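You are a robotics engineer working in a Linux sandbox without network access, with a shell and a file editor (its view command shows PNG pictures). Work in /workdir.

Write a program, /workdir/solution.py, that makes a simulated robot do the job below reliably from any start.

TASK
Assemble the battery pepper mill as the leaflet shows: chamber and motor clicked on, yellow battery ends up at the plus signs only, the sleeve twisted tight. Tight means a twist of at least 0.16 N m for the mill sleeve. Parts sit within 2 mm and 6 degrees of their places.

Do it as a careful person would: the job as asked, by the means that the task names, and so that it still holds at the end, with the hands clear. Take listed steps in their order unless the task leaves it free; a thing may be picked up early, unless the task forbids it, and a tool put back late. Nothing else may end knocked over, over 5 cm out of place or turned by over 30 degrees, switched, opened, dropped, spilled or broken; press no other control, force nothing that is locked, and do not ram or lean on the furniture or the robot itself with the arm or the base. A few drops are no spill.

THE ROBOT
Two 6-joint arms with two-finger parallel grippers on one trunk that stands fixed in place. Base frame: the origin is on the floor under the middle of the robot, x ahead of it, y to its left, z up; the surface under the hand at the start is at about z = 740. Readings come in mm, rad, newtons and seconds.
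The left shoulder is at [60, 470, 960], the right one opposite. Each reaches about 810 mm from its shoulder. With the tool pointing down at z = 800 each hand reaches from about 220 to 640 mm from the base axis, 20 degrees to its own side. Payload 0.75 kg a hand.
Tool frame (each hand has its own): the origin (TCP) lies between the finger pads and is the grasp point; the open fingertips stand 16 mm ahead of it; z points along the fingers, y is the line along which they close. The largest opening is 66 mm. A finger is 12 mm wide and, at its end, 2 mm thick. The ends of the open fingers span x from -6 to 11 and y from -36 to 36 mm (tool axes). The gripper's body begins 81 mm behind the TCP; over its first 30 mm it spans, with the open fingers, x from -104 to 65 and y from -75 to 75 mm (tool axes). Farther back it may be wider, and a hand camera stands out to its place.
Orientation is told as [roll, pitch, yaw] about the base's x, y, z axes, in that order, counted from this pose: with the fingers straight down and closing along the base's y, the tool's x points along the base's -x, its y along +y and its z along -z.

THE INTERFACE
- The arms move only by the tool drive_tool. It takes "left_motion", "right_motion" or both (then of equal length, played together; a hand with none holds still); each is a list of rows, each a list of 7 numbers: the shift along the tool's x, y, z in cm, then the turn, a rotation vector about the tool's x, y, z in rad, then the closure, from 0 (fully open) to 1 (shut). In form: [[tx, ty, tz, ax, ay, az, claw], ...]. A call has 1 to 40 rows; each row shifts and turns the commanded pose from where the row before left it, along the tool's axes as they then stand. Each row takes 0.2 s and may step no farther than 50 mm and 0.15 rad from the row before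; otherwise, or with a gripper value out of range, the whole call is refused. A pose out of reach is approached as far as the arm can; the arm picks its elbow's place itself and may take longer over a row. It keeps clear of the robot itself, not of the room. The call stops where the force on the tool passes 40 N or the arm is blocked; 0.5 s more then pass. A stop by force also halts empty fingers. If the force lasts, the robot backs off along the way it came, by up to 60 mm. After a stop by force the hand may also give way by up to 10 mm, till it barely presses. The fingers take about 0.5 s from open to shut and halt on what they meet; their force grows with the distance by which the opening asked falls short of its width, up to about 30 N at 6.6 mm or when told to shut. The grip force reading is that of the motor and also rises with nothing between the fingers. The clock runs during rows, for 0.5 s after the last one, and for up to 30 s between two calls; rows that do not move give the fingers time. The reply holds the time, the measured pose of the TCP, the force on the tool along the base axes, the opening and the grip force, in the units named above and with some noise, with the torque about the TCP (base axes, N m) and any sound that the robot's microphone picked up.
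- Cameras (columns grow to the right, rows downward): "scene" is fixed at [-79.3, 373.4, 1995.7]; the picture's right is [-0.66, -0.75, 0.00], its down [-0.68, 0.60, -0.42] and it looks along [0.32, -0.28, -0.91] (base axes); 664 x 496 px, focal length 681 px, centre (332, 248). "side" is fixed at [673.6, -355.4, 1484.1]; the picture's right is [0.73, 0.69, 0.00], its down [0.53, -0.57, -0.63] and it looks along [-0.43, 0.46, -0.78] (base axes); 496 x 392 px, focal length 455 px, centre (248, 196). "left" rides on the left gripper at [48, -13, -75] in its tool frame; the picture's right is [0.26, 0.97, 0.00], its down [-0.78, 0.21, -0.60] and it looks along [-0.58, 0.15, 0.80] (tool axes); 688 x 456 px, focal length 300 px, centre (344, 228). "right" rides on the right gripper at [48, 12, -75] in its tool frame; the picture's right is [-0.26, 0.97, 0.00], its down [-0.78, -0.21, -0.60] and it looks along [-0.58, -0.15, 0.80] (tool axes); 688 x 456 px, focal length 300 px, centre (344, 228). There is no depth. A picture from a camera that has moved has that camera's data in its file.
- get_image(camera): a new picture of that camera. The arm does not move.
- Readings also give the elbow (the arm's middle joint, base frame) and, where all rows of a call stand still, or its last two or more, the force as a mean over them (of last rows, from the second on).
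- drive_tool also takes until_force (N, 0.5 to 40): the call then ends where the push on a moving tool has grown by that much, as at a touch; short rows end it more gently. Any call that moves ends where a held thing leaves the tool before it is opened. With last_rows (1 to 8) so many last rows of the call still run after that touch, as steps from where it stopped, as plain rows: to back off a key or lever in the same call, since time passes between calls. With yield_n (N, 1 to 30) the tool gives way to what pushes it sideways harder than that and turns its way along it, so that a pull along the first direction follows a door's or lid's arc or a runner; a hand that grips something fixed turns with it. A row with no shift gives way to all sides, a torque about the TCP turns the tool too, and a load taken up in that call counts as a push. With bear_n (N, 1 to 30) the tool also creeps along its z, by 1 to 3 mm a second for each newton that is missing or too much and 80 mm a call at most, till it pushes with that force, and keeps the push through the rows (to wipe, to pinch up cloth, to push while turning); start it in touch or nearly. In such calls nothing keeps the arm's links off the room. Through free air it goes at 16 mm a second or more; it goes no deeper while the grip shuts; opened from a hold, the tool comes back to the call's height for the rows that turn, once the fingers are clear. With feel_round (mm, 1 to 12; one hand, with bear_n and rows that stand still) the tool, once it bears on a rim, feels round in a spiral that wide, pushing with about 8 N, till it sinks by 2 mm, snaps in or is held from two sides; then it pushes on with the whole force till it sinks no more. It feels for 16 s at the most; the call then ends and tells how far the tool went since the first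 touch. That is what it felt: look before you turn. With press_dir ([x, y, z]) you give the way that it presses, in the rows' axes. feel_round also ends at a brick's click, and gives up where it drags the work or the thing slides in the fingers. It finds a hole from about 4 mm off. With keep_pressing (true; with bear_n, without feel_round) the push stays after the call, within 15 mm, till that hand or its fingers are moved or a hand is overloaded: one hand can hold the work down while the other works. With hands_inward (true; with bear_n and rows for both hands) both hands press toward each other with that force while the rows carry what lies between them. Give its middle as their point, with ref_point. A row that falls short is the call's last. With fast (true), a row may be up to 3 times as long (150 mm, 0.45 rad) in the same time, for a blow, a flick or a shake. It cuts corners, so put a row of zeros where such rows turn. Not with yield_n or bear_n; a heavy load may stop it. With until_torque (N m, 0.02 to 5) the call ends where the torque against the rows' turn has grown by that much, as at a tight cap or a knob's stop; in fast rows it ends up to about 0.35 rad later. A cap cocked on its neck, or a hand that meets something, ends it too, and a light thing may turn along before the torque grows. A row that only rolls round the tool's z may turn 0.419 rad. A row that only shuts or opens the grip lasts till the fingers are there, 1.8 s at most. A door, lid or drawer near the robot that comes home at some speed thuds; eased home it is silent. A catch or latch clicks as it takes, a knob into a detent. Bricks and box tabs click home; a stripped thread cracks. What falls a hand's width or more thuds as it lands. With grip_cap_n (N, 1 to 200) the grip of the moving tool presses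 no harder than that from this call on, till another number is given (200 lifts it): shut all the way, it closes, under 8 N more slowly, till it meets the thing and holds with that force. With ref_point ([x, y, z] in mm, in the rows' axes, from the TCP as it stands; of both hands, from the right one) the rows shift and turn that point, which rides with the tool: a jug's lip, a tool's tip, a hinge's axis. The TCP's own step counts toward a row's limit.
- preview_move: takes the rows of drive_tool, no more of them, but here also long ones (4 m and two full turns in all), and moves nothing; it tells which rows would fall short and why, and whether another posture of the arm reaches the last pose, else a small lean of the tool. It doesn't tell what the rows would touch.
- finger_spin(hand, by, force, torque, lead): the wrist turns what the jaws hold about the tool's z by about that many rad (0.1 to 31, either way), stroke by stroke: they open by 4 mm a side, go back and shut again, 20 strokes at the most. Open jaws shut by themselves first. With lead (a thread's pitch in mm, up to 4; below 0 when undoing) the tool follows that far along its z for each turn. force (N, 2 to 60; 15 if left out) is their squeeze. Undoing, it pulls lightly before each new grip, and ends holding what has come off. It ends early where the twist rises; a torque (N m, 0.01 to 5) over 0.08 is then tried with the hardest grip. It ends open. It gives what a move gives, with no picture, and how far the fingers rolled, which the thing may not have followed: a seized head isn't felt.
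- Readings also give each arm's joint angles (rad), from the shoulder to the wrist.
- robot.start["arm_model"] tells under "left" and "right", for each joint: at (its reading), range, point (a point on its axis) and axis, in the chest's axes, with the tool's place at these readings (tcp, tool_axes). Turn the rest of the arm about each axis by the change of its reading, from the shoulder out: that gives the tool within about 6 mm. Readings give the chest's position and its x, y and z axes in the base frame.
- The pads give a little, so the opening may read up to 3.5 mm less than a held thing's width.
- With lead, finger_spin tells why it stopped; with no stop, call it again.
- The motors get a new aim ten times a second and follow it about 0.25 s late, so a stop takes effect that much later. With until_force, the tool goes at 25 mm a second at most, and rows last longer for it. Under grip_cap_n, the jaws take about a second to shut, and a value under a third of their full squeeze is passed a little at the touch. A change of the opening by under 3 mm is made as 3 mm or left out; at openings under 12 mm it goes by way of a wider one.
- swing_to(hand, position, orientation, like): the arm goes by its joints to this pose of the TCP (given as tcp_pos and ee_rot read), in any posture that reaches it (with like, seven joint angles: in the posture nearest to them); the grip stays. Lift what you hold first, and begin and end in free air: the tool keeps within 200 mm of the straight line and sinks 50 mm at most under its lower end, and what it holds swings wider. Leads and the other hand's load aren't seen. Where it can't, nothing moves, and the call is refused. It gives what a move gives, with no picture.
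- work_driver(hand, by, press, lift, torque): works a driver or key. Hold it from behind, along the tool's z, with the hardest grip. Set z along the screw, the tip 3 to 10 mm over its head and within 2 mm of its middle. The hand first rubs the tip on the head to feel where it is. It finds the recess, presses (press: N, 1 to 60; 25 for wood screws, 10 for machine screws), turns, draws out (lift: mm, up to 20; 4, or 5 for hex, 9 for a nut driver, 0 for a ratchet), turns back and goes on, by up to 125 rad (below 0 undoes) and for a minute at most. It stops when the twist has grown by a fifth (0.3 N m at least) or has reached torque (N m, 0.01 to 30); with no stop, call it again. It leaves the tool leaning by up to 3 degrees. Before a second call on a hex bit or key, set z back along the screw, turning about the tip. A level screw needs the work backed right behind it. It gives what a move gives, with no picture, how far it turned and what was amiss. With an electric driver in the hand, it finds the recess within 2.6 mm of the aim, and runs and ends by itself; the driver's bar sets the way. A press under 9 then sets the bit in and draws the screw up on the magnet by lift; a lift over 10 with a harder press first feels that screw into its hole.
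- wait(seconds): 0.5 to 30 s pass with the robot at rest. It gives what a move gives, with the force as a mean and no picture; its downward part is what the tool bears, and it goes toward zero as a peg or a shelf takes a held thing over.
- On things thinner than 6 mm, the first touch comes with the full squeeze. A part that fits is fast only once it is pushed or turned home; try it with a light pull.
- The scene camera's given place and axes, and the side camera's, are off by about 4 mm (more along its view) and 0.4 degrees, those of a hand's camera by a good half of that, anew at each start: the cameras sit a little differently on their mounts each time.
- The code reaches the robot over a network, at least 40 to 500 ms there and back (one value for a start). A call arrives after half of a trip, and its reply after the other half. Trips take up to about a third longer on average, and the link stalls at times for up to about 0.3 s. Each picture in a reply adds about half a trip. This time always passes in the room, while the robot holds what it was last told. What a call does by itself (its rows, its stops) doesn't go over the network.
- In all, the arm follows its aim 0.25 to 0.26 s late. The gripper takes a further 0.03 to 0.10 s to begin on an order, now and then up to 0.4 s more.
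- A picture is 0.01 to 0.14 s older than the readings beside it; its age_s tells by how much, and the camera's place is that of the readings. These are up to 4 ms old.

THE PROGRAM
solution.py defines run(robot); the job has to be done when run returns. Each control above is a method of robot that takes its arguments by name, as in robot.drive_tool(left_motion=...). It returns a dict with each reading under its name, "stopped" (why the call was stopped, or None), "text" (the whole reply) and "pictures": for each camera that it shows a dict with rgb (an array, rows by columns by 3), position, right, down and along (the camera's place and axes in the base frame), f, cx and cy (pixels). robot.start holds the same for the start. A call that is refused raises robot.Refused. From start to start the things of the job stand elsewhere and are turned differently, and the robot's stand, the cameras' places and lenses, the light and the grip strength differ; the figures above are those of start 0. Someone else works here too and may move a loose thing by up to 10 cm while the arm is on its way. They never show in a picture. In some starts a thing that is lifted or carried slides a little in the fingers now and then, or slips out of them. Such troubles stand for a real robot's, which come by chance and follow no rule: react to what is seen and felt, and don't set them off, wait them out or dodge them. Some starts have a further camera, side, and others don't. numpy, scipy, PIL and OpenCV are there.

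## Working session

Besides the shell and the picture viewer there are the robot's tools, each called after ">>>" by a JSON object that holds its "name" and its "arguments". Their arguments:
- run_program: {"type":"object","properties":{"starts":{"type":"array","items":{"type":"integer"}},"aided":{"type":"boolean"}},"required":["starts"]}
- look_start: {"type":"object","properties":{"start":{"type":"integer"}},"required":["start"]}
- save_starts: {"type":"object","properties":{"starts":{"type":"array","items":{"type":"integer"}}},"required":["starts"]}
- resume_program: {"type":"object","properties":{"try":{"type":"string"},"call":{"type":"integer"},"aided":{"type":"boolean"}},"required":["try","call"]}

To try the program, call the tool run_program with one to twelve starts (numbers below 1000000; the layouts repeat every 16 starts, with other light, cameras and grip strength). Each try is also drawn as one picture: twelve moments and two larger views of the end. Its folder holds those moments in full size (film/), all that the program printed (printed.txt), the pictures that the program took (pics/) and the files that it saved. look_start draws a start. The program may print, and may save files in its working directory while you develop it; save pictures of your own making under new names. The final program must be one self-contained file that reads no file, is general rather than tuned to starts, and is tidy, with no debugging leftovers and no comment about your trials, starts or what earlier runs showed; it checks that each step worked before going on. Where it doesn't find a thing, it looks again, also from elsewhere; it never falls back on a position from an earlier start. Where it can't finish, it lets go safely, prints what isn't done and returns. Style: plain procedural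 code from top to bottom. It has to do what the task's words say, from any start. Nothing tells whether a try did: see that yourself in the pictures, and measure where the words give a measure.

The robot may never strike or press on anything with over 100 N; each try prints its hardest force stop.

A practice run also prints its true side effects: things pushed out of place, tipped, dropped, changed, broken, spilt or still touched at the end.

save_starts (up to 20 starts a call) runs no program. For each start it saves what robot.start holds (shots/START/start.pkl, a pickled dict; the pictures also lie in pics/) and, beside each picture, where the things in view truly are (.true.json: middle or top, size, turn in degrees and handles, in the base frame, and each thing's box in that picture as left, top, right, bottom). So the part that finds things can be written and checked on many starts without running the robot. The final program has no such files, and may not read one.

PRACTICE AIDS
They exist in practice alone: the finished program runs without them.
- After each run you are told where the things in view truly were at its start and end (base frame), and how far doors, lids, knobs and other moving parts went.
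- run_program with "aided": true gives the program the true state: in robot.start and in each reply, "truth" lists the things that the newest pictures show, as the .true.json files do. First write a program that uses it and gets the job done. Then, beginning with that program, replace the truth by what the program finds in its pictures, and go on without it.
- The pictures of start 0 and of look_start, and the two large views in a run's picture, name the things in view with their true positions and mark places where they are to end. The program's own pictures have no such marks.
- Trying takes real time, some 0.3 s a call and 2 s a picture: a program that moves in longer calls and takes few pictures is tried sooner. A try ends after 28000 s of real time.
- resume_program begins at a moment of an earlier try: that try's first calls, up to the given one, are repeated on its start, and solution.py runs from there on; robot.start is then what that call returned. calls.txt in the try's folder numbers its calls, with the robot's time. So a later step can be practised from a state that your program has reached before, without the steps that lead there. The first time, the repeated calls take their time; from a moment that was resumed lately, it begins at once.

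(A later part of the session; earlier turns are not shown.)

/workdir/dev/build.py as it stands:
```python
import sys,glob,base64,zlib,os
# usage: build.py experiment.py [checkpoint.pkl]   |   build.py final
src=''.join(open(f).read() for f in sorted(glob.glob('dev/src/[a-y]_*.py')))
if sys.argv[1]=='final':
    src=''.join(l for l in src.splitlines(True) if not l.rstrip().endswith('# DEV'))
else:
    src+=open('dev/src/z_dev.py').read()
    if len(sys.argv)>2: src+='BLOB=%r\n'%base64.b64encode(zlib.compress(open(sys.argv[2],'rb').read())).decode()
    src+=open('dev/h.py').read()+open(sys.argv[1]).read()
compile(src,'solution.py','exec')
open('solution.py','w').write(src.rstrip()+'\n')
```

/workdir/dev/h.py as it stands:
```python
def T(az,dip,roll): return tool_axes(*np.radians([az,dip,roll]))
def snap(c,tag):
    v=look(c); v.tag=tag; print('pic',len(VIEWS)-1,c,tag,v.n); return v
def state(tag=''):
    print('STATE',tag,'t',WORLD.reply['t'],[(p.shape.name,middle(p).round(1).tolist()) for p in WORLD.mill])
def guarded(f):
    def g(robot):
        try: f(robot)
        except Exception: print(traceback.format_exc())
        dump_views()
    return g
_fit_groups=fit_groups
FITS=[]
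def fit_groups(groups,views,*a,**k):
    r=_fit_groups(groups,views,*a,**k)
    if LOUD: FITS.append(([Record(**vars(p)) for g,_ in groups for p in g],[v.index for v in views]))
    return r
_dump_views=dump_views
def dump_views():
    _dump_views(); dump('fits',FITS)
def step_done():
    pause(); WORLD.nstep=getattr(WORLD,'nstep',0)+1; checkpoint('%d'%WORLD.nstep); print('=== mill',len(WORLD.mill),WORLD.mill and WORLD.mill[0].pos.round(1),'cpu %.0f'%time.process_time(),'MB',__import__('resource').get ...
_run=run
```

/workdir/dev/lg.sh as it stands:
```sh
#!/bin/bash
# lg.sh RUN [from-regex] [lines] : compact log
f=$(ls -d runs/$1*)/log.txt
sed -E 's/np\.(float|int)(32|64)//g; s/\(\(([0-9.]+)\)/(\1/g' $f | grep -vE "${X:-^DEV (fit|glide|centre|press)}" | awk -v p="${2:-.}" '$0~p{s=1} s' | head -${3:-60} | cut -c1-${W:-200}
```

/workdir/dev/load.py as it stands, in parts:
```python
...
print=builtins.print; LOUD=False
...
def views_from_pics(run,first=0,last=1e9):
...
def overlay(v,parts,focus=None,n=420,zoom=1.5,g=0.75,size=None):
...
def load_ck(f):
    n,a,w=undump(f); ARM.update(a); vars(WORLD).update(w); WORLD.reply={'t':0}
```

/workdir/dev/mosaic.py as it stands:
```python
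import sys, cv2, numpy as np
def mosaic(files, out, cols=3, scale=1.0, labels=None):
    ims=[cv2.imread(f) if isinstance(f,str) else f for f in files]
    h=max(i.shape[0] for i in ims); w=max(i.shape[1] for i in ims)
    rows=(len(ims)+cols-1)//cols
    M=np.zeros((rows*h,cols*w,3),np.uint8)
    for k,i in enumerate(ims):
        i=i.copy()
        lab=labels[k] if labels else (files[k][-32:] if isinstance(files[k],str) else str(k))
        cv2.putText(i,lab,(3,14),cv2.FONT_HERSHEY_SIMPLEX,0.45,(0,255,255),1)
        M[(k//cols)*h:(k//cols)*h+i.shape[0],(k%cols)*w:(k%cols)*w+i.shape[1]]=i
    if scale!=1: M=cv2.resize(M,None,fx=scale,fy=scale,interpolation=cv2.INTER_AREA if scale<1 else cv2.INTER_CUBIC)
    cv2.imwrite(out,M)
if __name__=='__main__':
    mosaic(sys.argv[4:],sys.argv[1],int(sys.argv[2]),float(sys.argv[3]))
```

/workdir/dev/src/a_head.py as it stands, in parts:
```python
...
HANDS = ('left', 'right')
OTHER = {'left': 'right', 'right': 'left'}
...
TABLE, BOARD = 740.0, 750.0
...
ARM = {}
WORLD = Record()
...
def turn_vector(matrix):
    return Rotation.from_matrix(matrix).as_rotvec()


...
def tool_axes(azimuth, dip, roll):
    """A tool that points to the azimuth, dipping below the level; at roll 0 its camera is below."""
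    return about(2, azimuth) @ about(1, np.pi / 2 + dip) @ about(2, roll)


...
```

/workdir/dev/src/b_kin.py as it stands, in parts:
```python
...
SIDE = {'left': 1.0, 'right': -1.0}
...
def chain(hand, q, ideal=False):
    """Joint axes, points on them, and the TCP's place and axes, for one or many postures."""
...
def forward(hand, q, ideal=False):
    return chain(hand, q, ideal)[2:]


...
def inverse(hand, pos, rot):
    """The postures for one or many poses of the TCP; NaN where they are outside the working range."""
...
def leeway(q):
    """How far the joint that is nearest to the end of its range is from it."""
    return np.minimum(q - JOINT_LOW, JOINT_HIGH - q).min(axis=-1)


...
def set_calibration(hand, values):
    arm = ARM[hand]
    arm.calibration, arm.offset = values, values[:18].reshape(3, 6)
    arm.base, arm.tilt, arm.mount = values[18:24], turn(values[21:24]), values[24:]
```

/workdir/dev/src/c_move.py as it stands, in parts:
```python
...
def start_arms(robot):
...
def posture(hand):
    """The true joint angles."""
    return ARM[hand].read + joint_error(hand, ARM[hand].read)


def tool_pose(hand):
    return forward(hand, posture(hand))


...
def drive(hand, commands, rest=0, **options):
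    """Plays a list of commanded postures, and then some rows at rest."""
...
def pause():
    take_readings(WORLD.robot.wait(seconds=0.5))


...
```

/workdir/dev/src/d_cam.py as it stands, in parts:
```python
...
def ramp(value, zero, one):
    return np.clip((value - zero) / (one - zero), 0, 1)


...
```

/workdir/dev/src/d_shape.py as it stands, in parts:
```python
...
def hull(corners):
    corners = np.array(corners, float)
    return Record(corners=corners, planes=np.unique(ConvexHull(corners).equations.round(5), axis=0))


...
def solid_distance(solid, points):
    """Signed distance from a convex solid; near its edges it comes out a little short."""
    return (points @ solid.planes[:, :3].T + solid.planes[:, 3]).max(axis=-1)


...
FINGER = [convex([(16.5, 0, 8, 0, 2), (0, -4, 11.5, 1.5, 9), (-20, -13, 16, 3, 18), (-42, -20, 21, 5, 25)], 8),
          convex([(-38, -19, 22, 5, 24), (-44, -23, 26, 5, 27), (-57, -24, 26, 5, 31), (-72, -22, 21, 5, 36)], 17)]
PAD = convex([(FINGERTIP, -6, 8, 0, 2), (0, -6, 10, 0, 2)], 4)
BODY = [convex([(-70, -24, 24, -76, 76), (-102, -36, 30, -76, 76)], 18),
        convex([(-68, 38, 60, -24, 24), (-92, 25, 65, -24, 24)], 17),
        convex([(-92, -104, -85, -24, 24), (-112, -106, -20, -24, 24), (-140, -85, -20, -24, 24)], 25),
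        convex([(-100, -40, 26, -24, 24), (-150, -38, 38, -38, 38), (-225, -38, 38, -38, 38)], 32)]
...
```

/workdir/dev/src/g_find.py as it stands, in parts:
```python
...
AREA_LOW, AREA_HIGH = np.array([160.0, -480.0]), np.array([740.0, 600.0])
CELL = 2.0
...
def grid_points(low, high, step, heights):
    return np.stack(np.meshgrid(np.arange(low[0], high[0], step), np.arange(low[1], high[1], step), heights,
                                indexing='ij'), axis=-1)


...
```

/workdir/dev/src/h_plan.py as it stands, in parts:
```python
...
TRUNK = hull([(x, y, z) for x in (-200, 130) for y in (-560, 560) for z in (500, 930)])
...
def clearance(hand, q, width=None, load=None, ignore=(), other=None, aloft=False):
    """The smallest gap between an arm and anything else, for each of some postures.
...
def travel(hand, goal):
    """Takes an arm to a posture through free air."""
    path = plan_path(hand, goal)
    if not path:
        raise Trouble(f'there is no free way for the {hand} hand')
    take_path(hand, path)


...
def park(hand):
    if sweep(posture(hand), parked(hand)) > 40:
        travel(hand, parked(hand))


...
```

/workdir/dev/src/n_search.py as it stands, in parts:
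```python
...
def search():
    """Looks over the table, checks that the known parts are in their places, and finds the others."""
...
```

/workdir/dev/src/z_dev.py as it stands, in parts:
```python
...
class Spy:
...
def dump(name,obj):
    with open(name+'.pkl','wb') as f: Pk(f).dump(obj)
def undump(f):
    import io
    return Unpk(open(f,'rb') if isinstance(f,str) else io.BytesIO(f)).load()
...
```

```bash
cd /workdir; X='^DEV (centre|cal|found)' W=260 dev/lg.sh 031_start113 'CHECKPOINT 15 ' 30 | grep -v "^===" ; python3 - <<'E'
import sys; sys.path.insert(0,'dev')
exec(open('dev/load.py').read())
load_ck('runs/031_start113/ck_9.pkl')
V=views_from_pics('runs/031_start113',440,480); print([(v.n,v.camera) for v in V])
sh=WORLD.mill[2]
mosaic([overlay(v,[sh],n=400,zoom=1.3) for v in V[-6:]],'dev/m1.png',3,labels=['%d %s'%(v.n,v.camera) for v in V[-6:]])
E
```

```text
CHECKPOINT 15 call 653 t 777.4
DEV plan motor 0.94 left (94, 4) 777.4
DEV fit [('motor', 0.43, 216)] [[-0.1, -0.0, 0.5, -0.0, -0.1, 0.0]] []
DEV fit [('motor', 0.45, 508), ('foot', 0.09, 74), ('burr ring', 0.37, 48), ('burr shaft', 0.29, 65), ('chamber', 0.67, 224)] [[0.1, 0.0, -0.5, -0.1, 0.4, 0.1], [0.7, -0.9, 0.4, 0.0, -0.0, 0.0]] [-0.3  0.3]
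DEV glide 14.9(1.0,0.0|-7) 12.5(0.9,0.0|-7) 10.3(0.9,0.0|-7) 7.9(1.8,0.0|4) 6.0(0.5,0.0|5) 4.7(0.8,0.0|5) 2.8(0.5,0.0|4) 1.7(0.3,0.0|5) -0.3(0.4,0.0|5)
DEV fit [('motor', 0.46, 496), ('foot', 0.09, 66), ('burr ring', 0.32, 46), ('burr shaft', 0.3, 67), ('chamber', 0.65, 222)] [[-0.1, 0.0, -0.1, -0.1, -0.2, -0.1], [-0.2, -0.2, -0.3, -0.0, 0.0, -0.0]] [-0.5  1.1]
DEV glide 21.1(0.1,0.0|4) 15.9(0.2,0.0|6) 11.9(0.1,0.0|4) 10.3(0.3,0.0|7) 10.1(0.4,2.4|8) 10.0(1.5,4.8|10)
DEV height 8.0 entry 7 release 0 [0.3 1.1 4.9]
806 s: the motor stops 8 mm over its place
CHECKPOINT 16 call 684 t 810.0
DEV plan motor 0.96 left (94, 4) 810.0
DEV fit [('motor', 0.44, 214)] [[0.3, -0.1, 0.4, 0.1, 0.2, 0.0]] []
DEV fit [('motor', 0.44, 503), ('foot', 0.09, 77), ('burr ring', 0.37, 48), ('burr shaft', 0.29, 65), ('chamber', 0.67, 225)] [[-0.3, 0.0, -0.5, -0.3, 0.5, 0.0], [1.7, -0.9, 0.1, 0.0, 0.0, -0.0]] [-0.8  0.6]
DEV glide 15.7(2.1,0.0|-6) 14.9(1.0,3.1|4) 9.8(1.3,0.0|4) 6.8(1.1,0.0|5) 4.6(0.0,0.0|5) 3.1(0.5,0.0|6) 0.9(0.3,0.0|5) -0.1(0.2,0.0|5)
DEV fit [('motor', 0.46, 502), ('foot', 0.09, 69), ('burr ring', 0.35, 49), ('burr shaft', 0.29, 67), ('chamber', 0.65, 223)] [[-0.0, 0.0, 0.0, 0.1, -0.1, -0.0], [-0.2, -0.1, -0.2, -0.0, -0.0, 0.0]] [-0.1  0.6]
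DEV glide 21.3(0.4,0.0|4) 16.4(1.0,0.0|5) 12.2(1.5,0.0|5) 9.8(1.1,0.0|5) 7.7(1.0,0.0|5) 4.8(0.3,0.0|3) 4.6(0.3,1.3|7) 4.5(0.5,2.7|7)
DEV height 2.5 entry 7 release 0 [-4.2  2.   6.3]
DEV press 4 [ 0.1 -0.2 -0.1] [-0.1  0.  -0.1] [-1.3  0.4  8.6]
DEV press 8 [ 0.1 -0.1 -0.3] [ 0.  -0.1 -0.1] [-3.8  0.3 14.1]
   #715 drive_tool {}: heard: snap
DEV press 12 [-0.3  0.1 -1.5] [ 0.5 -0.3 -0.3] [-0.2 -1.1 16.8]
DEV eased 12 [-0.3  0.2 -1.3] [ 1.9 -2.3  5.8]
DEV fit [('motor', 0.48, 475), ('foot', 0.11, 78), ('burr ring', 0.31, 49), ('burr shaft', 0.22, 48), ('chamber', 0.67, 109)] [[1.0, 0.1, 0.9, 0.2, 0.1, 0.0], [0.8, 1.6, 0.6, -0.1, -0.0, -0.0]] [0.2 0.8]
DEV off seat motor [ 0.3 -1.8  0.3] 0.4 0.48 475 heard: snap
DEV fit [('foot', 0.18, 181), ('burr ring', 0.0, 0), ('burr shaft', 0.0, 0), ('chamber', 0.5, 196), ('motor', 0.38, 701)] [[0.6, -1.4, -0.1, 0.4, -0.0, -2.5]] [-0.7 -0.3]
CHECKPOINT 17 call 732 t 866.4
DEV fit [('battery', 0.41, 219)] [[-0.2, -0.1, 0.6, 0.1, 1.4, 1.6]] [-0.3  0.3]
[(448, 'left'), (453, 'left'), (456, 'right'), (458, 'left'), (468, 'right'), (469, 'left')]
```

View /workdir/dev/m1.png

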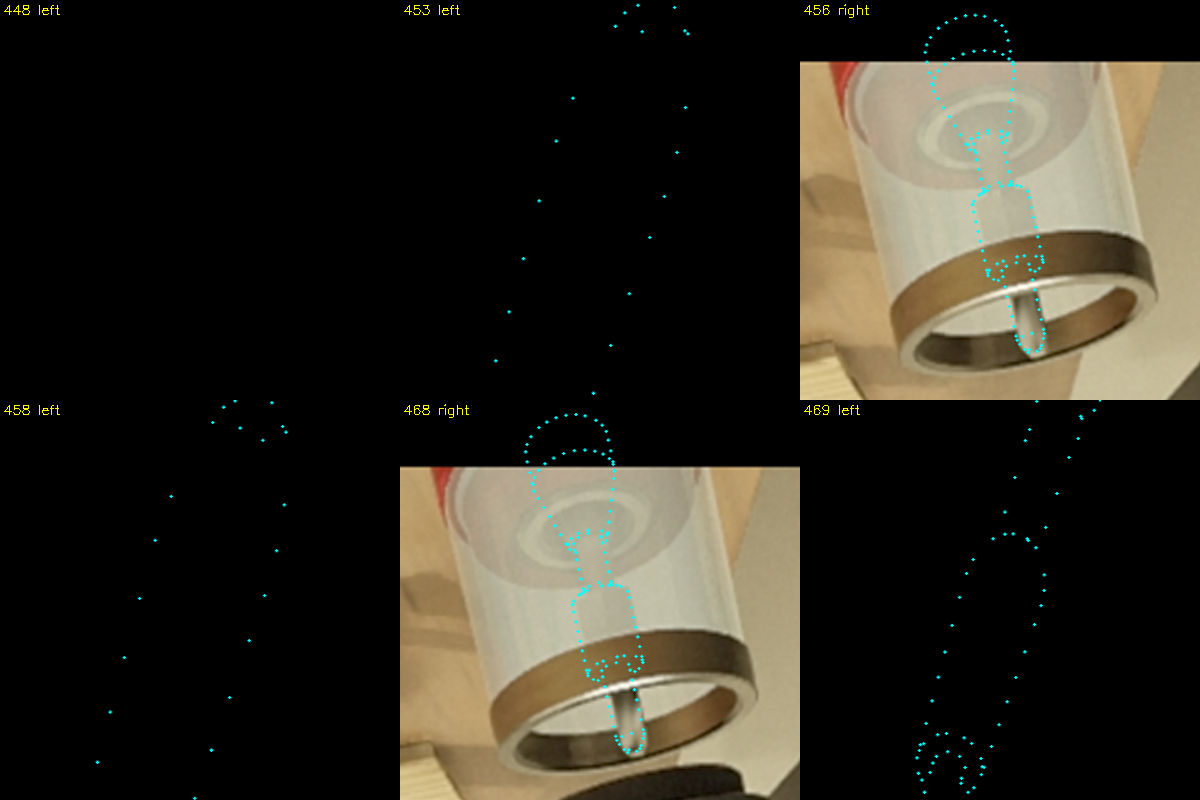

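```bash
cd /workdir; X='^DEV (fit|glide|centre|press|cal|found)' W=420 dev/lg.sh 031_start116 'CHECKPOINT 1 ' 14; X='^DEV (centre|press|cal|found)' dev/lg.sh 031_start113 'CHECKPOINT 3 ' 28 | grep -v "^===" | cut -c1-170
```

```text
CHECKPOINT 1 call 84 t 127.1
=== mill 0 [] cpu 42
DEV foot [507. 113. 740.] 0.0 [310.  60. 740.] 0.9
DEV examine foot [(0.54, 465, 2), (0.51, 468, 0), (0.31, 266, 175), (0.28, 303, 180)] [ 0.5  0.3 -0.6] [507.3 113.1 759.4]
DEV plan foot 0.89 left (30, 5) 136.7
DEV closed foot 50.0 29.7
   #125 drive_tool {}: left hand out of reach, approached as far as the arm can: row 1 (row 1: the arm would meet the robot's body; short by 8.0 mm and 0.0 rad)
175 s: it found no way there; nothing moved
CHECKPOINT 2 call 128 t 178.4
=== mill 0 [] cpu 44
DEV foot [-11.   1.  22.] 0 [310.  60. 740.] 0.9
DEV plan foot 0.95 left (29, 5) 178.4
   #135 drive_tool {}: left hand out of reach, approached as far as the arm can: row 1 (row 1: the arm would meet the robot's body; short by 7.0 mm and 0.017 rad)
184 s: it found no way there; nothing moved
CHECKPOINT 3 call 144 t 196.6
DEV fit [('burr ring', 0.68, 199)] [[0.0, -0.2, -0.3, -0.6, 0.4, -0.0]] [-0.1 -0. ]
DEV fit [('burr ring', 0.67, 199)] [[-0.0, -0.2, 0.2, -0.0, -0.1, -0.0]] [-0.2 -0.1]
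DEV fit [('burr ring', 0.68, 194)] [[0.1, -0.2, -0.3, -0.3, 0.2, -0.0]] [-0.2 -0.1]
DEV fit [('burr ring', 0.66, 194)] [[-0.0, -0.2, 0.2, 0.0, -0.1, -0.0]] [-0.3 -0.1]
DEV examine burr ring [(0.68, 199, 179), (0.67, 199, 180), (0.68, 194, 1), (0.66, 194, 0)] [ 0.1 -0.2 -0.3] [579.2  96.9 748.3]
DEV plan burr ring 0.17 left (30, 11.5) 210.3
DEV fit [('burr ring', 0.72, 309)] [[-0.3, 0.0, 0.0, -0.1, 0.1, -0.0]] [ 0.   0.1 -0.4 -0.2]
DEV fit [('burr ring', 0.72, 115)] [[-0.1, -0.0, -0.1, -0.0, 0.1, -0.0]] []
DEV glide 37.1(2.1,0.0|1) 28.9(3.2,0.0|10) 28.4(1.8,0.0|11) 21.6(0.3,0.0|10) 16.2(0.5,0.0|10) 11.0(0.2,0.0|12) 8.3(0.9,0.0|12) 6.4(0.4,0.0|7) 4.5(2.3,0.0|11) 2.2(1.3,0.0|
DEV closed burr ring 25.0 27.8
DEV fit [('burr ring', 0.66, 105)] [[0.1, 0.0, 0.4, -0.7, 0.3, -0.4]] []
239 s: the left hand finds no way to bring the burr ring to the mill
CHECKPOINT 4 call 179 t 242.8
DEV plan burr ring 0.0 None None 242.8
DEV detour 0.6383479785673888 left [335. 255. 748.] burr ring
DEV fit [('burr ring', 0.59, 106)] [[-0.1, -0.0, -0.2, -0.2, -0.1, -0.1]] []
DEV glide 43.2(4.7,0.0|2) 43.3(2.2,0.0|2) 34.4(0.8,0.0|3) 26.3(1.0,0.0|3) 19.4(1.3,0.0|3) 14.1(1.4,0.0|2) 10.2(0.5,0.0|4) 7.4(1.1,0.0|3) 4.5(0.2,0.0|3) 3.4(0.5,0.0|2) 2.3
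CHECKPOINT 5 call 200 t 265.8
DEV fit [('burr ring', 0.62, 188)] [[-0.1, -0.2, 0.7, -0.8, -0.0, 0.0]] [ 0.2 -0. ]
DEV fit [('burr ring', 0.62, 188)] [[-0.0, -0.2, 0.3, -0.0, 0.0, 0.0]] [ 0.2 -0. ]
DEV fit [('burr ring', 0.63, 195)] [[-0.1, -0.2, 0.5, -0.9, 0.0, 0.0]] [ 0.2 -0. ]
DEV fit [('burr ring', 0.63, 195)] [[-0.0, -0.2, 0.3, -0.0, 0.0, 0.0]] [ 0.2 -0. ]
DEV examine burr ring [(0.62, 188, 0), (0.62, 188, 0), (0.63, 195, 179), (0.63, 195, 180)] [-0.  -0.2  0.6] [334.4 256.  748.3]
DEV plan burr ring 0.67 left (0, 11.5) 279.2
```

View /workdir/runs/031_start116/film.png

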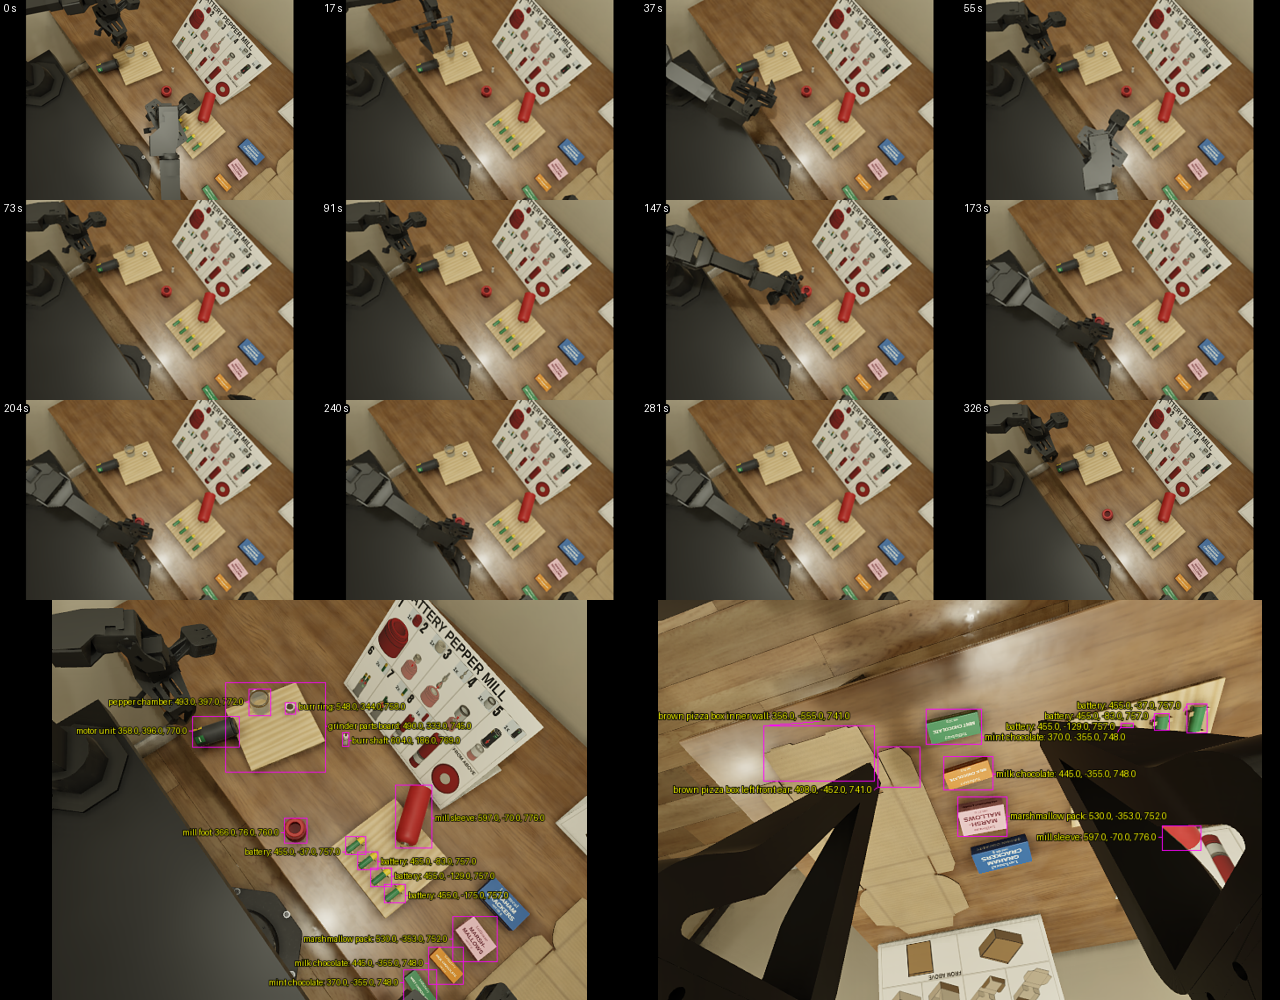

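```bash
cd /workdir; cat > dev/e11.py <<'E'
import re
@guarded
def run(robot):
    robot=Spy(robot); start_arms(robot); out=[]; rng=np.random.default_rng(1); R=robot.robot
    n=0
    while n<260:
        hand=HANDS[n%4==3]
        pos=rng.uniform([100,-150,760],[340,600,1000])*[1,SIDE[hand],1]
        q=inverse(hand,pos,tool_axes(rng.uniform(-np.pi,np.pi),rng.uniform(0,np.pi/2),rng.choice([0,np.pi,np.pi/2,-np.pi/2])))
        if np.isnan(q).any(): continue
        up=q.copy(); up[1]-=0.6
        if leeway(up)<0: continue
        top=ARM[hand].command.copy(); top[1]-=0.5; top2=up.copy(); top2[1]=min(top[1],up[1]); top2[2]=min(up[2],1.2)
        def rows(path):
            pos,rot=forward(hand,np.array(path),ideal=True)
            return np.c_[np.einsum('nji,nj->ni',rot[:-1],np.diff(pos,axis=0))/10,turn_vector(rot[:-1].transpose(0,2,1)@rot[1:]),np.zeros(len(path)-1)].tolist()
        path=list(np.linspace(ARM[hand].command,up,11))+list(np.linspace(up,q,31))[1:]
        n+=1
        try: r=R.preview_move(**{hand+'_motion':rows(path)})
        except R.Refused as e: print('refused',e); continue
        out.append((hand,np.array(path),r['text']))
        if n<4: print(r['text'])
    dump('probe',out)
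E
python3 dev/build.py dev/e11.py; python3 - <<'E'
import sys; sys.path.insert(0,'dev')
exec(open('dev/load.py').read())
load_ck('runs/031_start116/ck_2.pkl'); q=posture('left'); print(q, tool_pose('left')); print(chain('left',q)[1]); print(clearance('left',q))
E
```

```text
[ 1.21  0.81  1.35 -0.5   1.21 -1.01] (array([310.6 ,  58.05, 782.67]), array([[ 0.68,  0.64,  0.36],
       [ 0.56, -0.77,  0.31],
       [ 0.48, -0.01, -0.88]]))
[[  60.    471.5   959.13]
 [  60.    471.5   959.13]
 [ 150.71  230.36 1123.97]
 [ 237.77   -3.92  958.04]
 [ 237.77   -3.92  958.04]
 [ 237.77   -3.92  958.04]]
[25.53]
```

>>> {"name": "run_program", "arguments": {"starts": [0]}}

```text
start 0: the program ran to its end; ended at 25 s after 260 calls; force stops 0; side effects: none; picture: runs/032_start0/film.png
truly, at the start (base frame, mm): mill foot middle [371.0, 133.0, 760.0], turned -82.0 degrees; burr ring middle [425.0, 332.0, 758.0], turned 138.0 degrees; burr shaft middle [440.0, 98.0, 769.0], turned -61.0 degrees; battery middle [305.0, -5.0, 757.0], turned -95.0 degrees; battery middle [301.0, -51.0, 757.0], turned -95.0 degrees; battery middle [296.0, -97.0, 757.0], turned -95.0 degrees; battery middle [292.0, -143.0, 757.0], turned -95.0 degrees; pepper chamber middle [394.0, 264.0, 772.0], turned -75.0 degrees; motor unit middle [269.0, 162.0, 764.0], turned 60.0 degrees; mill sleeve middle [430.0, -88.0, 776.0], turned -155.0 degrees; grinder parts board middle [343.0, 349.0, 745.0], turned -109.0 degrees; battery parts board middle [348.0, -78.0, 749.0], turned -95.0 degrees; leaflet middle [635.0, 142.0, 873.0], turned -87.0 degrees; milk chocolate middle [295.0, -355.0, 748.0], turned -87.0 degrees; mint chocolate middle [220.0, -355.0, 748.0], turned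 -93.0 degrees; marshmallow pack middle [380.0, -352.0, 752.0], turned -94.0 degrees
truly, at the end (base frame, mm): mill foot middle [371.0, 133.0, 760.0], turned -82.0 degrees; burr ring middle [425.0, 332.0, 758.0], turned 138.0 degrees; burr shaft middle [440.0, 98.0, 769.0], turned -61.0 degrees; battery middle [305.0, -5.0, 757.0], turned -95.0 degrees; battery middle [301.0, -51.0, 757.0], turned -95.0 degrees; battery middle [296.0, -97.0, 757.0], turned -95.0 degrees; battery middle [292.0, -143.0, 757.0], turned -95.0 degrees; pepper chamber middle [394.0, 264.0, 772.0], turned -75.0 degrees; motor unit middle [269.0, 162.0, 764.0], turned 60.0 degrees; mill sleeve middle [430.0, -88.0, 776.0], turned -155.0 degrees; grinder parts board middle [343.0, 349.0, 745.0], turned -109.0 degrees; battery parts board middle [348.0, -78.0, 749.0], turned -95.0 degrees; leaflet middle [635.0, 142.0, 873.0], turned -87.0 degrees; milk chocolate middle [295.0, -355.0, 748.0], turned -87.0 degrees; mint chocolate middle [220.0, -355.0, 748.0], turned -93.0 degrees; marshmallow pack middle [380.0, -352.0, 752.0], turned -94.0 degrees
```

```bash
cd /workdir; head -c 1500 runs/032_start0/log.txt; python3 - <<'E'
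import sys,re,collections; sys.path.insert(0,'dev')
exec(open('dev/load.py').read())
load_ck('runs/031_start116/ck_2.pkl'); [set_calibration(h,np.zeros(30)) for h in HANDS]
out=undump('runs/032_start0/probe.pkl')
c=collections.Counter()
for h,path,t in out:
    m=re.search(r'row (\d+): ([^;]*)',t)
    c[m and m.group(2)[:60]]+=1
print(c)
E
```

```text
every row is in reach
every row is in reach
every row is in reach
Counter({None: 167, "the arm would meet the robot's body": 74, 'the arm would meet the other arm': 18, "the arm can't take that pose from this posture": 1})
```

```bash
cd /workdir; cat > /tmp/a.py <<'E'
import sys,re,collections; sys.path.insert(0,'dev')
exec(open('dev/load.py').read())
load_ck('runs/031_start116/ck_2.pkl'); [set_calibration(h,np.zeros(30)) for h in HANDS]
out=undump('runs/032_start0/probe.pkl')
def pts(hand,q):
    finger = np.concatenate([solid.skin for solid in FINGER + [PAD]]) + [0, 33, 0]
    local = np.concatenate([finger, finger * [1, -1, 1]] + [solid.skin for solid in BODY])
    _, joints, pos, rot = chain(hand, q)
    forearm = joints[:, 2, None] + np.linspace(0, 1, 8)[:, None] * (joints[:, 3] - joints[:, 2])[:, None]
    return np.concatenate([pos[:, None] + local @ rot.transpose(0, 2, 1), forearm], axis=1), np.r_[ramp(local[:, 2], -20, -70) * 6, np.full(8, 42.0)],local
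ok=[];bad=[]
for h,path,t in out:
    m=re.search(r'row (\d+): ([^;]*)',t); k=int(m.group(1)) if m else 41
    ok+=[(h,q) for q in path[5:k]]
    if m and 'body' in m.group(2): bad.append((h,path[k],path[k-1]))
if __name__=='__main__':
  for h,q,q0 in bad[:74]:
    P,pad,local=pts(h,np.array([q,q0])); d=solid_distance(TRUNK,P)-pad; i=d[0].argmin()
    print(h[0],d.min(axis=1).round(), P[0,i].round(), local[i].round() if i<len(local) else 'fore%d'%(i-len(local)),end=' | ')
E
python3 /tmp/a.py | tr -d '.' | fold -w 2000
```

```text
l [68 71] [110 376 998] [ -6 -35  16] | l [35 55] [129 474 965] [  8 -35  16] | r [-10  21] [  90 -346  920] [ -6 -35  16] | r [34 35] [ 170 -546  910] [-24 -76 -70] | l [-67 -67] [ 58 139 869] [ 24  76 -70] | r [-24 -14] [ 64  26 912] [-104   24  -92] | l [-57 -52] [ 76 237 879] [ -38   38 -194] | l [-6 -5] [127 549 921] [-20  38 -42] | l [43 75] [ 99 493 979] [-104   24  -92] | r [-51 -51] [  85 -264  879] [ 27  76 -86] | l [34 63] [ 63 600 903] [-24  76 -70] | l [-18 -17] [118  56 875] [-104   24  -92] | l [-7 -6] [123 551 895] [ 1 33 16] | l [-16 -15] [111 541 914] [10 38  9] | l [41 43] [171 333 832] [ 8 35 16] | l [-6 -5] [130 427 917] [-103   24 -116] | l [-44 -44] [ 92 -22 873] [ -85   24 -140] | l [-73 -69] [ 63  99 860] [ -85  -24 -140] | l [-68 -65] [ 68 266 867] [-30 -76 -86] | l [-8 -6] [127 556 928] [ 27  42 -86] | l [7 8] [141 568 839] [-24  63 -55] | r [29 30] [ 164 -343  854] [ 60 -24 -68] | l [15 16] [145 401 879] [  8 -35  16] | l [-28 -27] [105 386 908] [ 27  76 -86] | l [36 38] [166   6 844] [-6 35 16] | l [-7 -6] [129 226 899] [ -36  -76 -102] | l [ 8 24] [ 87 573 944] [ 62 -24 -80] | l [-101  -96] [ 28 -25 835] [-103  -24 -116] | l [-11  14] [118 477 919] [ -2 -38   9] | r [-16 -14] [ 117 -524  920] [ 27  76 -86] | l [15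 16] [151 358 885] [ 24  76 -70] | r [-12 -10] [ 119 -425  920] [ 19 -56 -35] | l [3 3] [138 170 933] [ 60  24 -68] | l [30 32] [166 416 869] [ 24 -76 -70] | l [-14 -13] [120 530 922] [-103  -24 -116] | r [-104  -93] [ 31  66 832] [ 60 -24 -68] | l [-25 -21] [ 76 241 911] [-104  -24  -92] | r [-20 -20] [ 110 -157  904] [-13 -51 -20] | r [-93 -90] [ 33  63 843] [-30  76 -86] | l [25 42] [127 559 955] [-6 33 16] | l [-4 -3] [126 556 902] [  0 -33  16] | r [-63 -63] [ 73 -73 842] [ -36  -76 -102] | r [-33 -33] [ 99 -61 887] [ 22  57 -38] | l [-74 -67] [ 62 129 862] [ -85  -24 -140] | l [-76 -54] [ 43 164 860] [-104   24  -92] | r [-25 -16] [107  61 911] [ 24 -76 -70] | r [11 27] [  23 -188  947] [-104  -24  -92] | l [-5 -4] [126 4
21 925] [-15 -53 -27] | l [-18 -14] [101 304 918] [  38  -38 -194] | r [34 34] [ 165 -593  859] [ 18  53 -27] | l [12 42] [ 56 492 948] [-104  -24  -92] | l [-48 -47] [ 82 -44 823] [ 8 35 16] | r [40 41] [ 176 -591  857] [-104  -24  -92] | r [-74 -61] [  62 -307  860] [-24  76 -70] | l [24 25] [160 473 913] [-104   24  -92] | l [-46 -39] [119 129 926] fore7 | r [-63 -58] [  68 -190  873] [ 24  76 -70] | r [-90 -82] [ 79 -27 882] fore7 | l [43 45] [173 490 822] [  8 -35  16] | l [23 25] [153 240 842] [  8 -35  16] | l [-20 -16] [113  39 916] [ 60   8 -68] | r [-73 -64] [ 63  62 861] [ -85  -24 -140] | r [-42 -42] [  94 -289  874] [  30  -76 -102] | l [-12  -4] [124  89 924] [ -38   38 -194] | l [-72 -65] [ 61  31 864] [-30 -76 -86] | r [ 2 22] [ 106 -464  932] [ 8 33 16] | l [40 68] [104 484 976] [-104  -24  -92] | l [13 19] [107 399 943] [-6 33 16] | l [ 5 41] [ 82 498 941] [-104   24  -92] | l [-17 -14] [119 141 915] [ 62 -24 -80] | l [ 89 135] [-180  631 1061] fore0 | l [-46 -46] [ 90 148 884] [-103   24 -116] | l [-34 -27] [ -6 107 902] [ 24 -76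 -70] | r [11 12] [ 147 -365  887] [  30   76 -102] | 
```

```bash
cd /workdir; cat > /tmp/b.py <<'E'
exec(open('/tmp/a.py').read().replace("__name__=='__main__'","0"))
from scipy.spatial import cKDTree
F=np.concatenate([pts(h,np.array([q]))[0][0,:-8:3] for h,q in ok]); F[:,1]=np.abs(F[:,1]); F=F[(F[:,0]<300)&(F[:,2]<1100)]
print(F.shape)
tr=cKDTree(F); B=[]
for h,q,q0 in bad+[('left',np.array([1.21,0.81,1.35,-0.5,1.21,-1.01]),0)]:
    P=pts(h,np.array([q]))[0][0,:-8]; P[:,1]=np.abs(P[:,1]); B.append(P)
ims=[]
for lo,hi in ((0,100),(100,200),(200,300),(300,400),(400,540),(540,700)):
    im=np.full((400,400,3),255,np.uint8); f=lambda P:np.c_[P[:,0]+100,1100-P[:,2]].astype(int)
    for P in B:
        for x,y in f(P[(P[:,1]>lo)&(P[:,1]<hi)]): cv2.circle(im,(int(x),int(y)),2,(0,0,255),-1)
    for x,y in f(F[(F[:,1]>lo)&(F[:,1]<hi)]): cv2.circle(im,(int(x),int(y)),2,(0,180,0),-1)
    for k in range(0,400,50): cv2.line(im,(k,0),(k,400),(120,120,120),1); cv2.line(im,(0,k),(400,k),(120,120,120),1)
    cv2.rectangle(im,(0,170),(230,400),(255,0,0),1); ims.append(im)
mosaic(ims,'dev/m1.png',3)
E
python3 /tmp/b.py
```

```text
(911880, 3)
```

View /workdir/dev/m1.png

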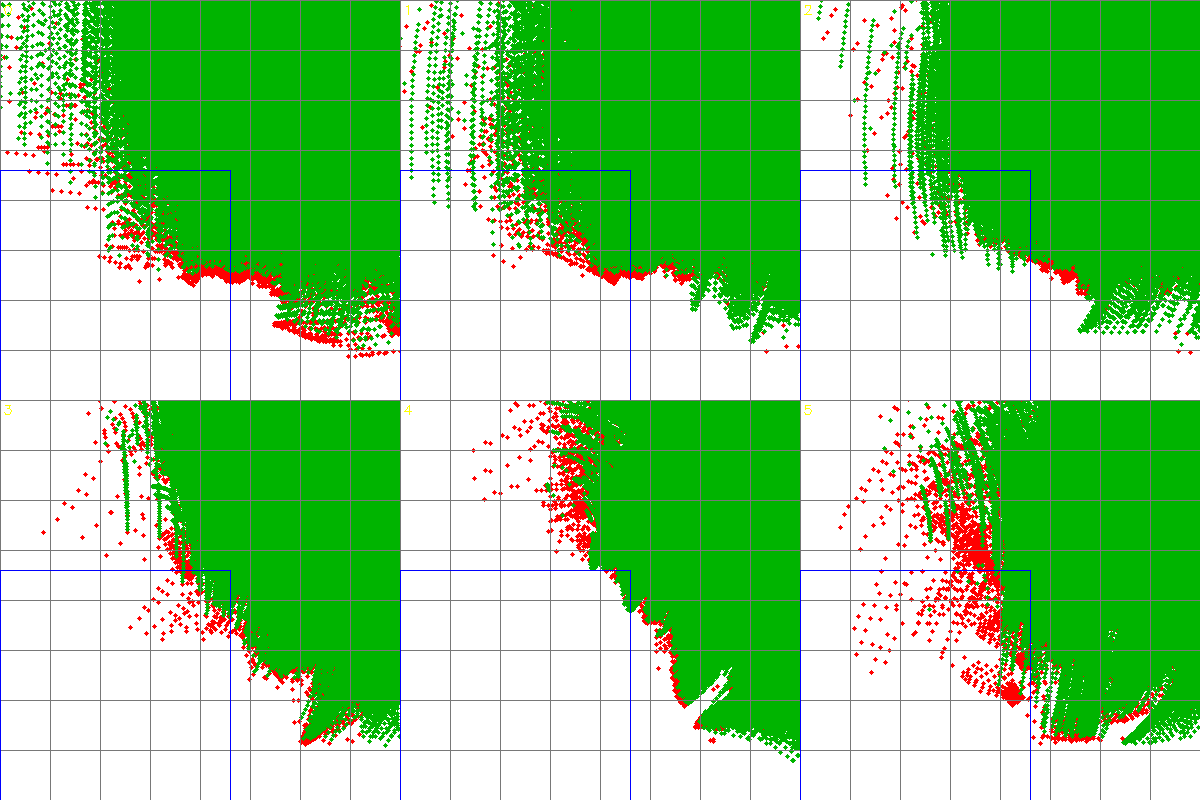

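```bash
cd /workdir; cat > /tmp/b.py <<'E'
exec(open('/tmp/a.py').read().replace("__name__=='__main__'","0"))
def box(x,y0,y1,z): return hull([(a,b,c) for a in (-200,x) for b in (y0,y1) for c in (500,z)])
for M in ([box(185,-600,600,840)]+[box(185,s*340,s*610,900) for s in (1,-1)]+[box(135,s*370,s*590,1020) for s in (1,-1)],
   [box(185,-600,600,840),box(130,-600,600,900)]+[hull([(x,s*y,z) for y in (330,620) for x,z in ((-200,500),(-200,1020),(190,500),(190,900),(130,1020))]) for s in (1,-1)]):
  def cl(h,q):
    P,pad,local=pts(h,np.array([q])); d=np.min([solid_distance(m,P[0]) for m in M],axis=0)-pad; return d.min(),P[0,d.argmin()]
  b=[cl(h,q) for h,q,_ in bad]; b.sort(key=lambda x:-x[0]); print([(round(x),p.round().tolist()) for x,p in b[:8]])
  print(np.percentile([x for x,_ in b],[10,50,90]))
  print(cl('left',np.array([1.21,0.81,1.35,-0.5,1.21,-1.01])))
load_ck('runs/031_start116/ck_2.pkl'); print(cl('left',posture('left'))); [set_calibration(h,np.zeros(30)) for h in HANDS]; print(cl('left',ARM['left'].command))
E
python3 /tmp/b.py
```

```text
[(74, [-19.0, -254.0, 1135.0]), (56, [-6.0, 107.0, 902.0]), (-1, [-180.0, 631.0, 1061.0]), (-8, [70.0, 607.0, 886.0]), (-9, [172.0, -314.0, 831.0]), (-9, [176.0, 248.0, 825.0]), (-10, [175.0, 235.0, 831.0]), (-11, [78.0, -345.0, 895.0])]
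[-46.27 -21.99 -10.56]
(np.float64(-6.817705856161723), array([184.18, -17.79, 834.51]))
[(41, [23.0, -188.0, 947.0]), (-1, [-180.0, 631.0, 1061.0]), (-4, [-6.0, 107.0, 902.0]), (-9, [176.0, 248.0, 825.0]), (-10, [175.0, 235.0, 831.0]), (-11, [174.0, 8.0, 776.0]), (-12, [173.0, 138.0, 826.0]), (-12, [157.0, 240.0, 828.0])]
[-69.7  -44.38 -12.28]
(np.float64(-6.817705856161723), array([184.18, -17.79, 834.51]))
(np.float64(-7.93946663936967), array([183.06, -16.75, 835.4 ]))
(np.float64(-11.43961265446174), array([179.56, -17.71, 833.86]))
```

```bash
cd /workdir
cat > dev/e12.py <<'E'
POSES=[('left',(310,60,930,-20,90,0)),('left',(560,250,930,-20,75,0)),('left',(310,60,960,-75,5,180)),('right',(310,60,960,75,20,0)),('right',(330,-100,930,0,90,0)),('left',(330,350,930,0,90,0))]
@guarded
def run(robot):
    robot=Spy(robot); start_arms(robot); out=[]
    vars(WORLD).update(parts=[], mill=[], stands=[], posts=[],floor=np.full(grid_points(AREA_LOW, AREA_HIGH, CELL, [TABLE]).shape[:2], TABLE+100))
    for k,(hand,p) in enumerate(POSES):
        park(OTHER[hand]); arm=ARM[hand]
        q=inverse(hand,np.array(p[:3],float),T(*p[3:])); print(hand,q); travel(hand,q)
        def rec(tag): out.append((k,tag,WORLD.reply['t'],arm.command.copy(),arm.read.copy(),arm.force.copy()))
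        rec('arr')
        for s in (-1,1,-1):
            drive(hand,[arm.command+s*np.array([.01,.04,.02,.01,.015,.015])]); rec('big')
            for i in range(4):
                drive(hand,[arm.command+s*np.array([.002,.005,.003,.004,.004,.004])]); rec('small')
            if s>0:
                for i in range(3): pause(); rec('pause')
    dump('fr',out)
E
python3 dev/build.py dev/e12.py
```

```text
(no output)
```

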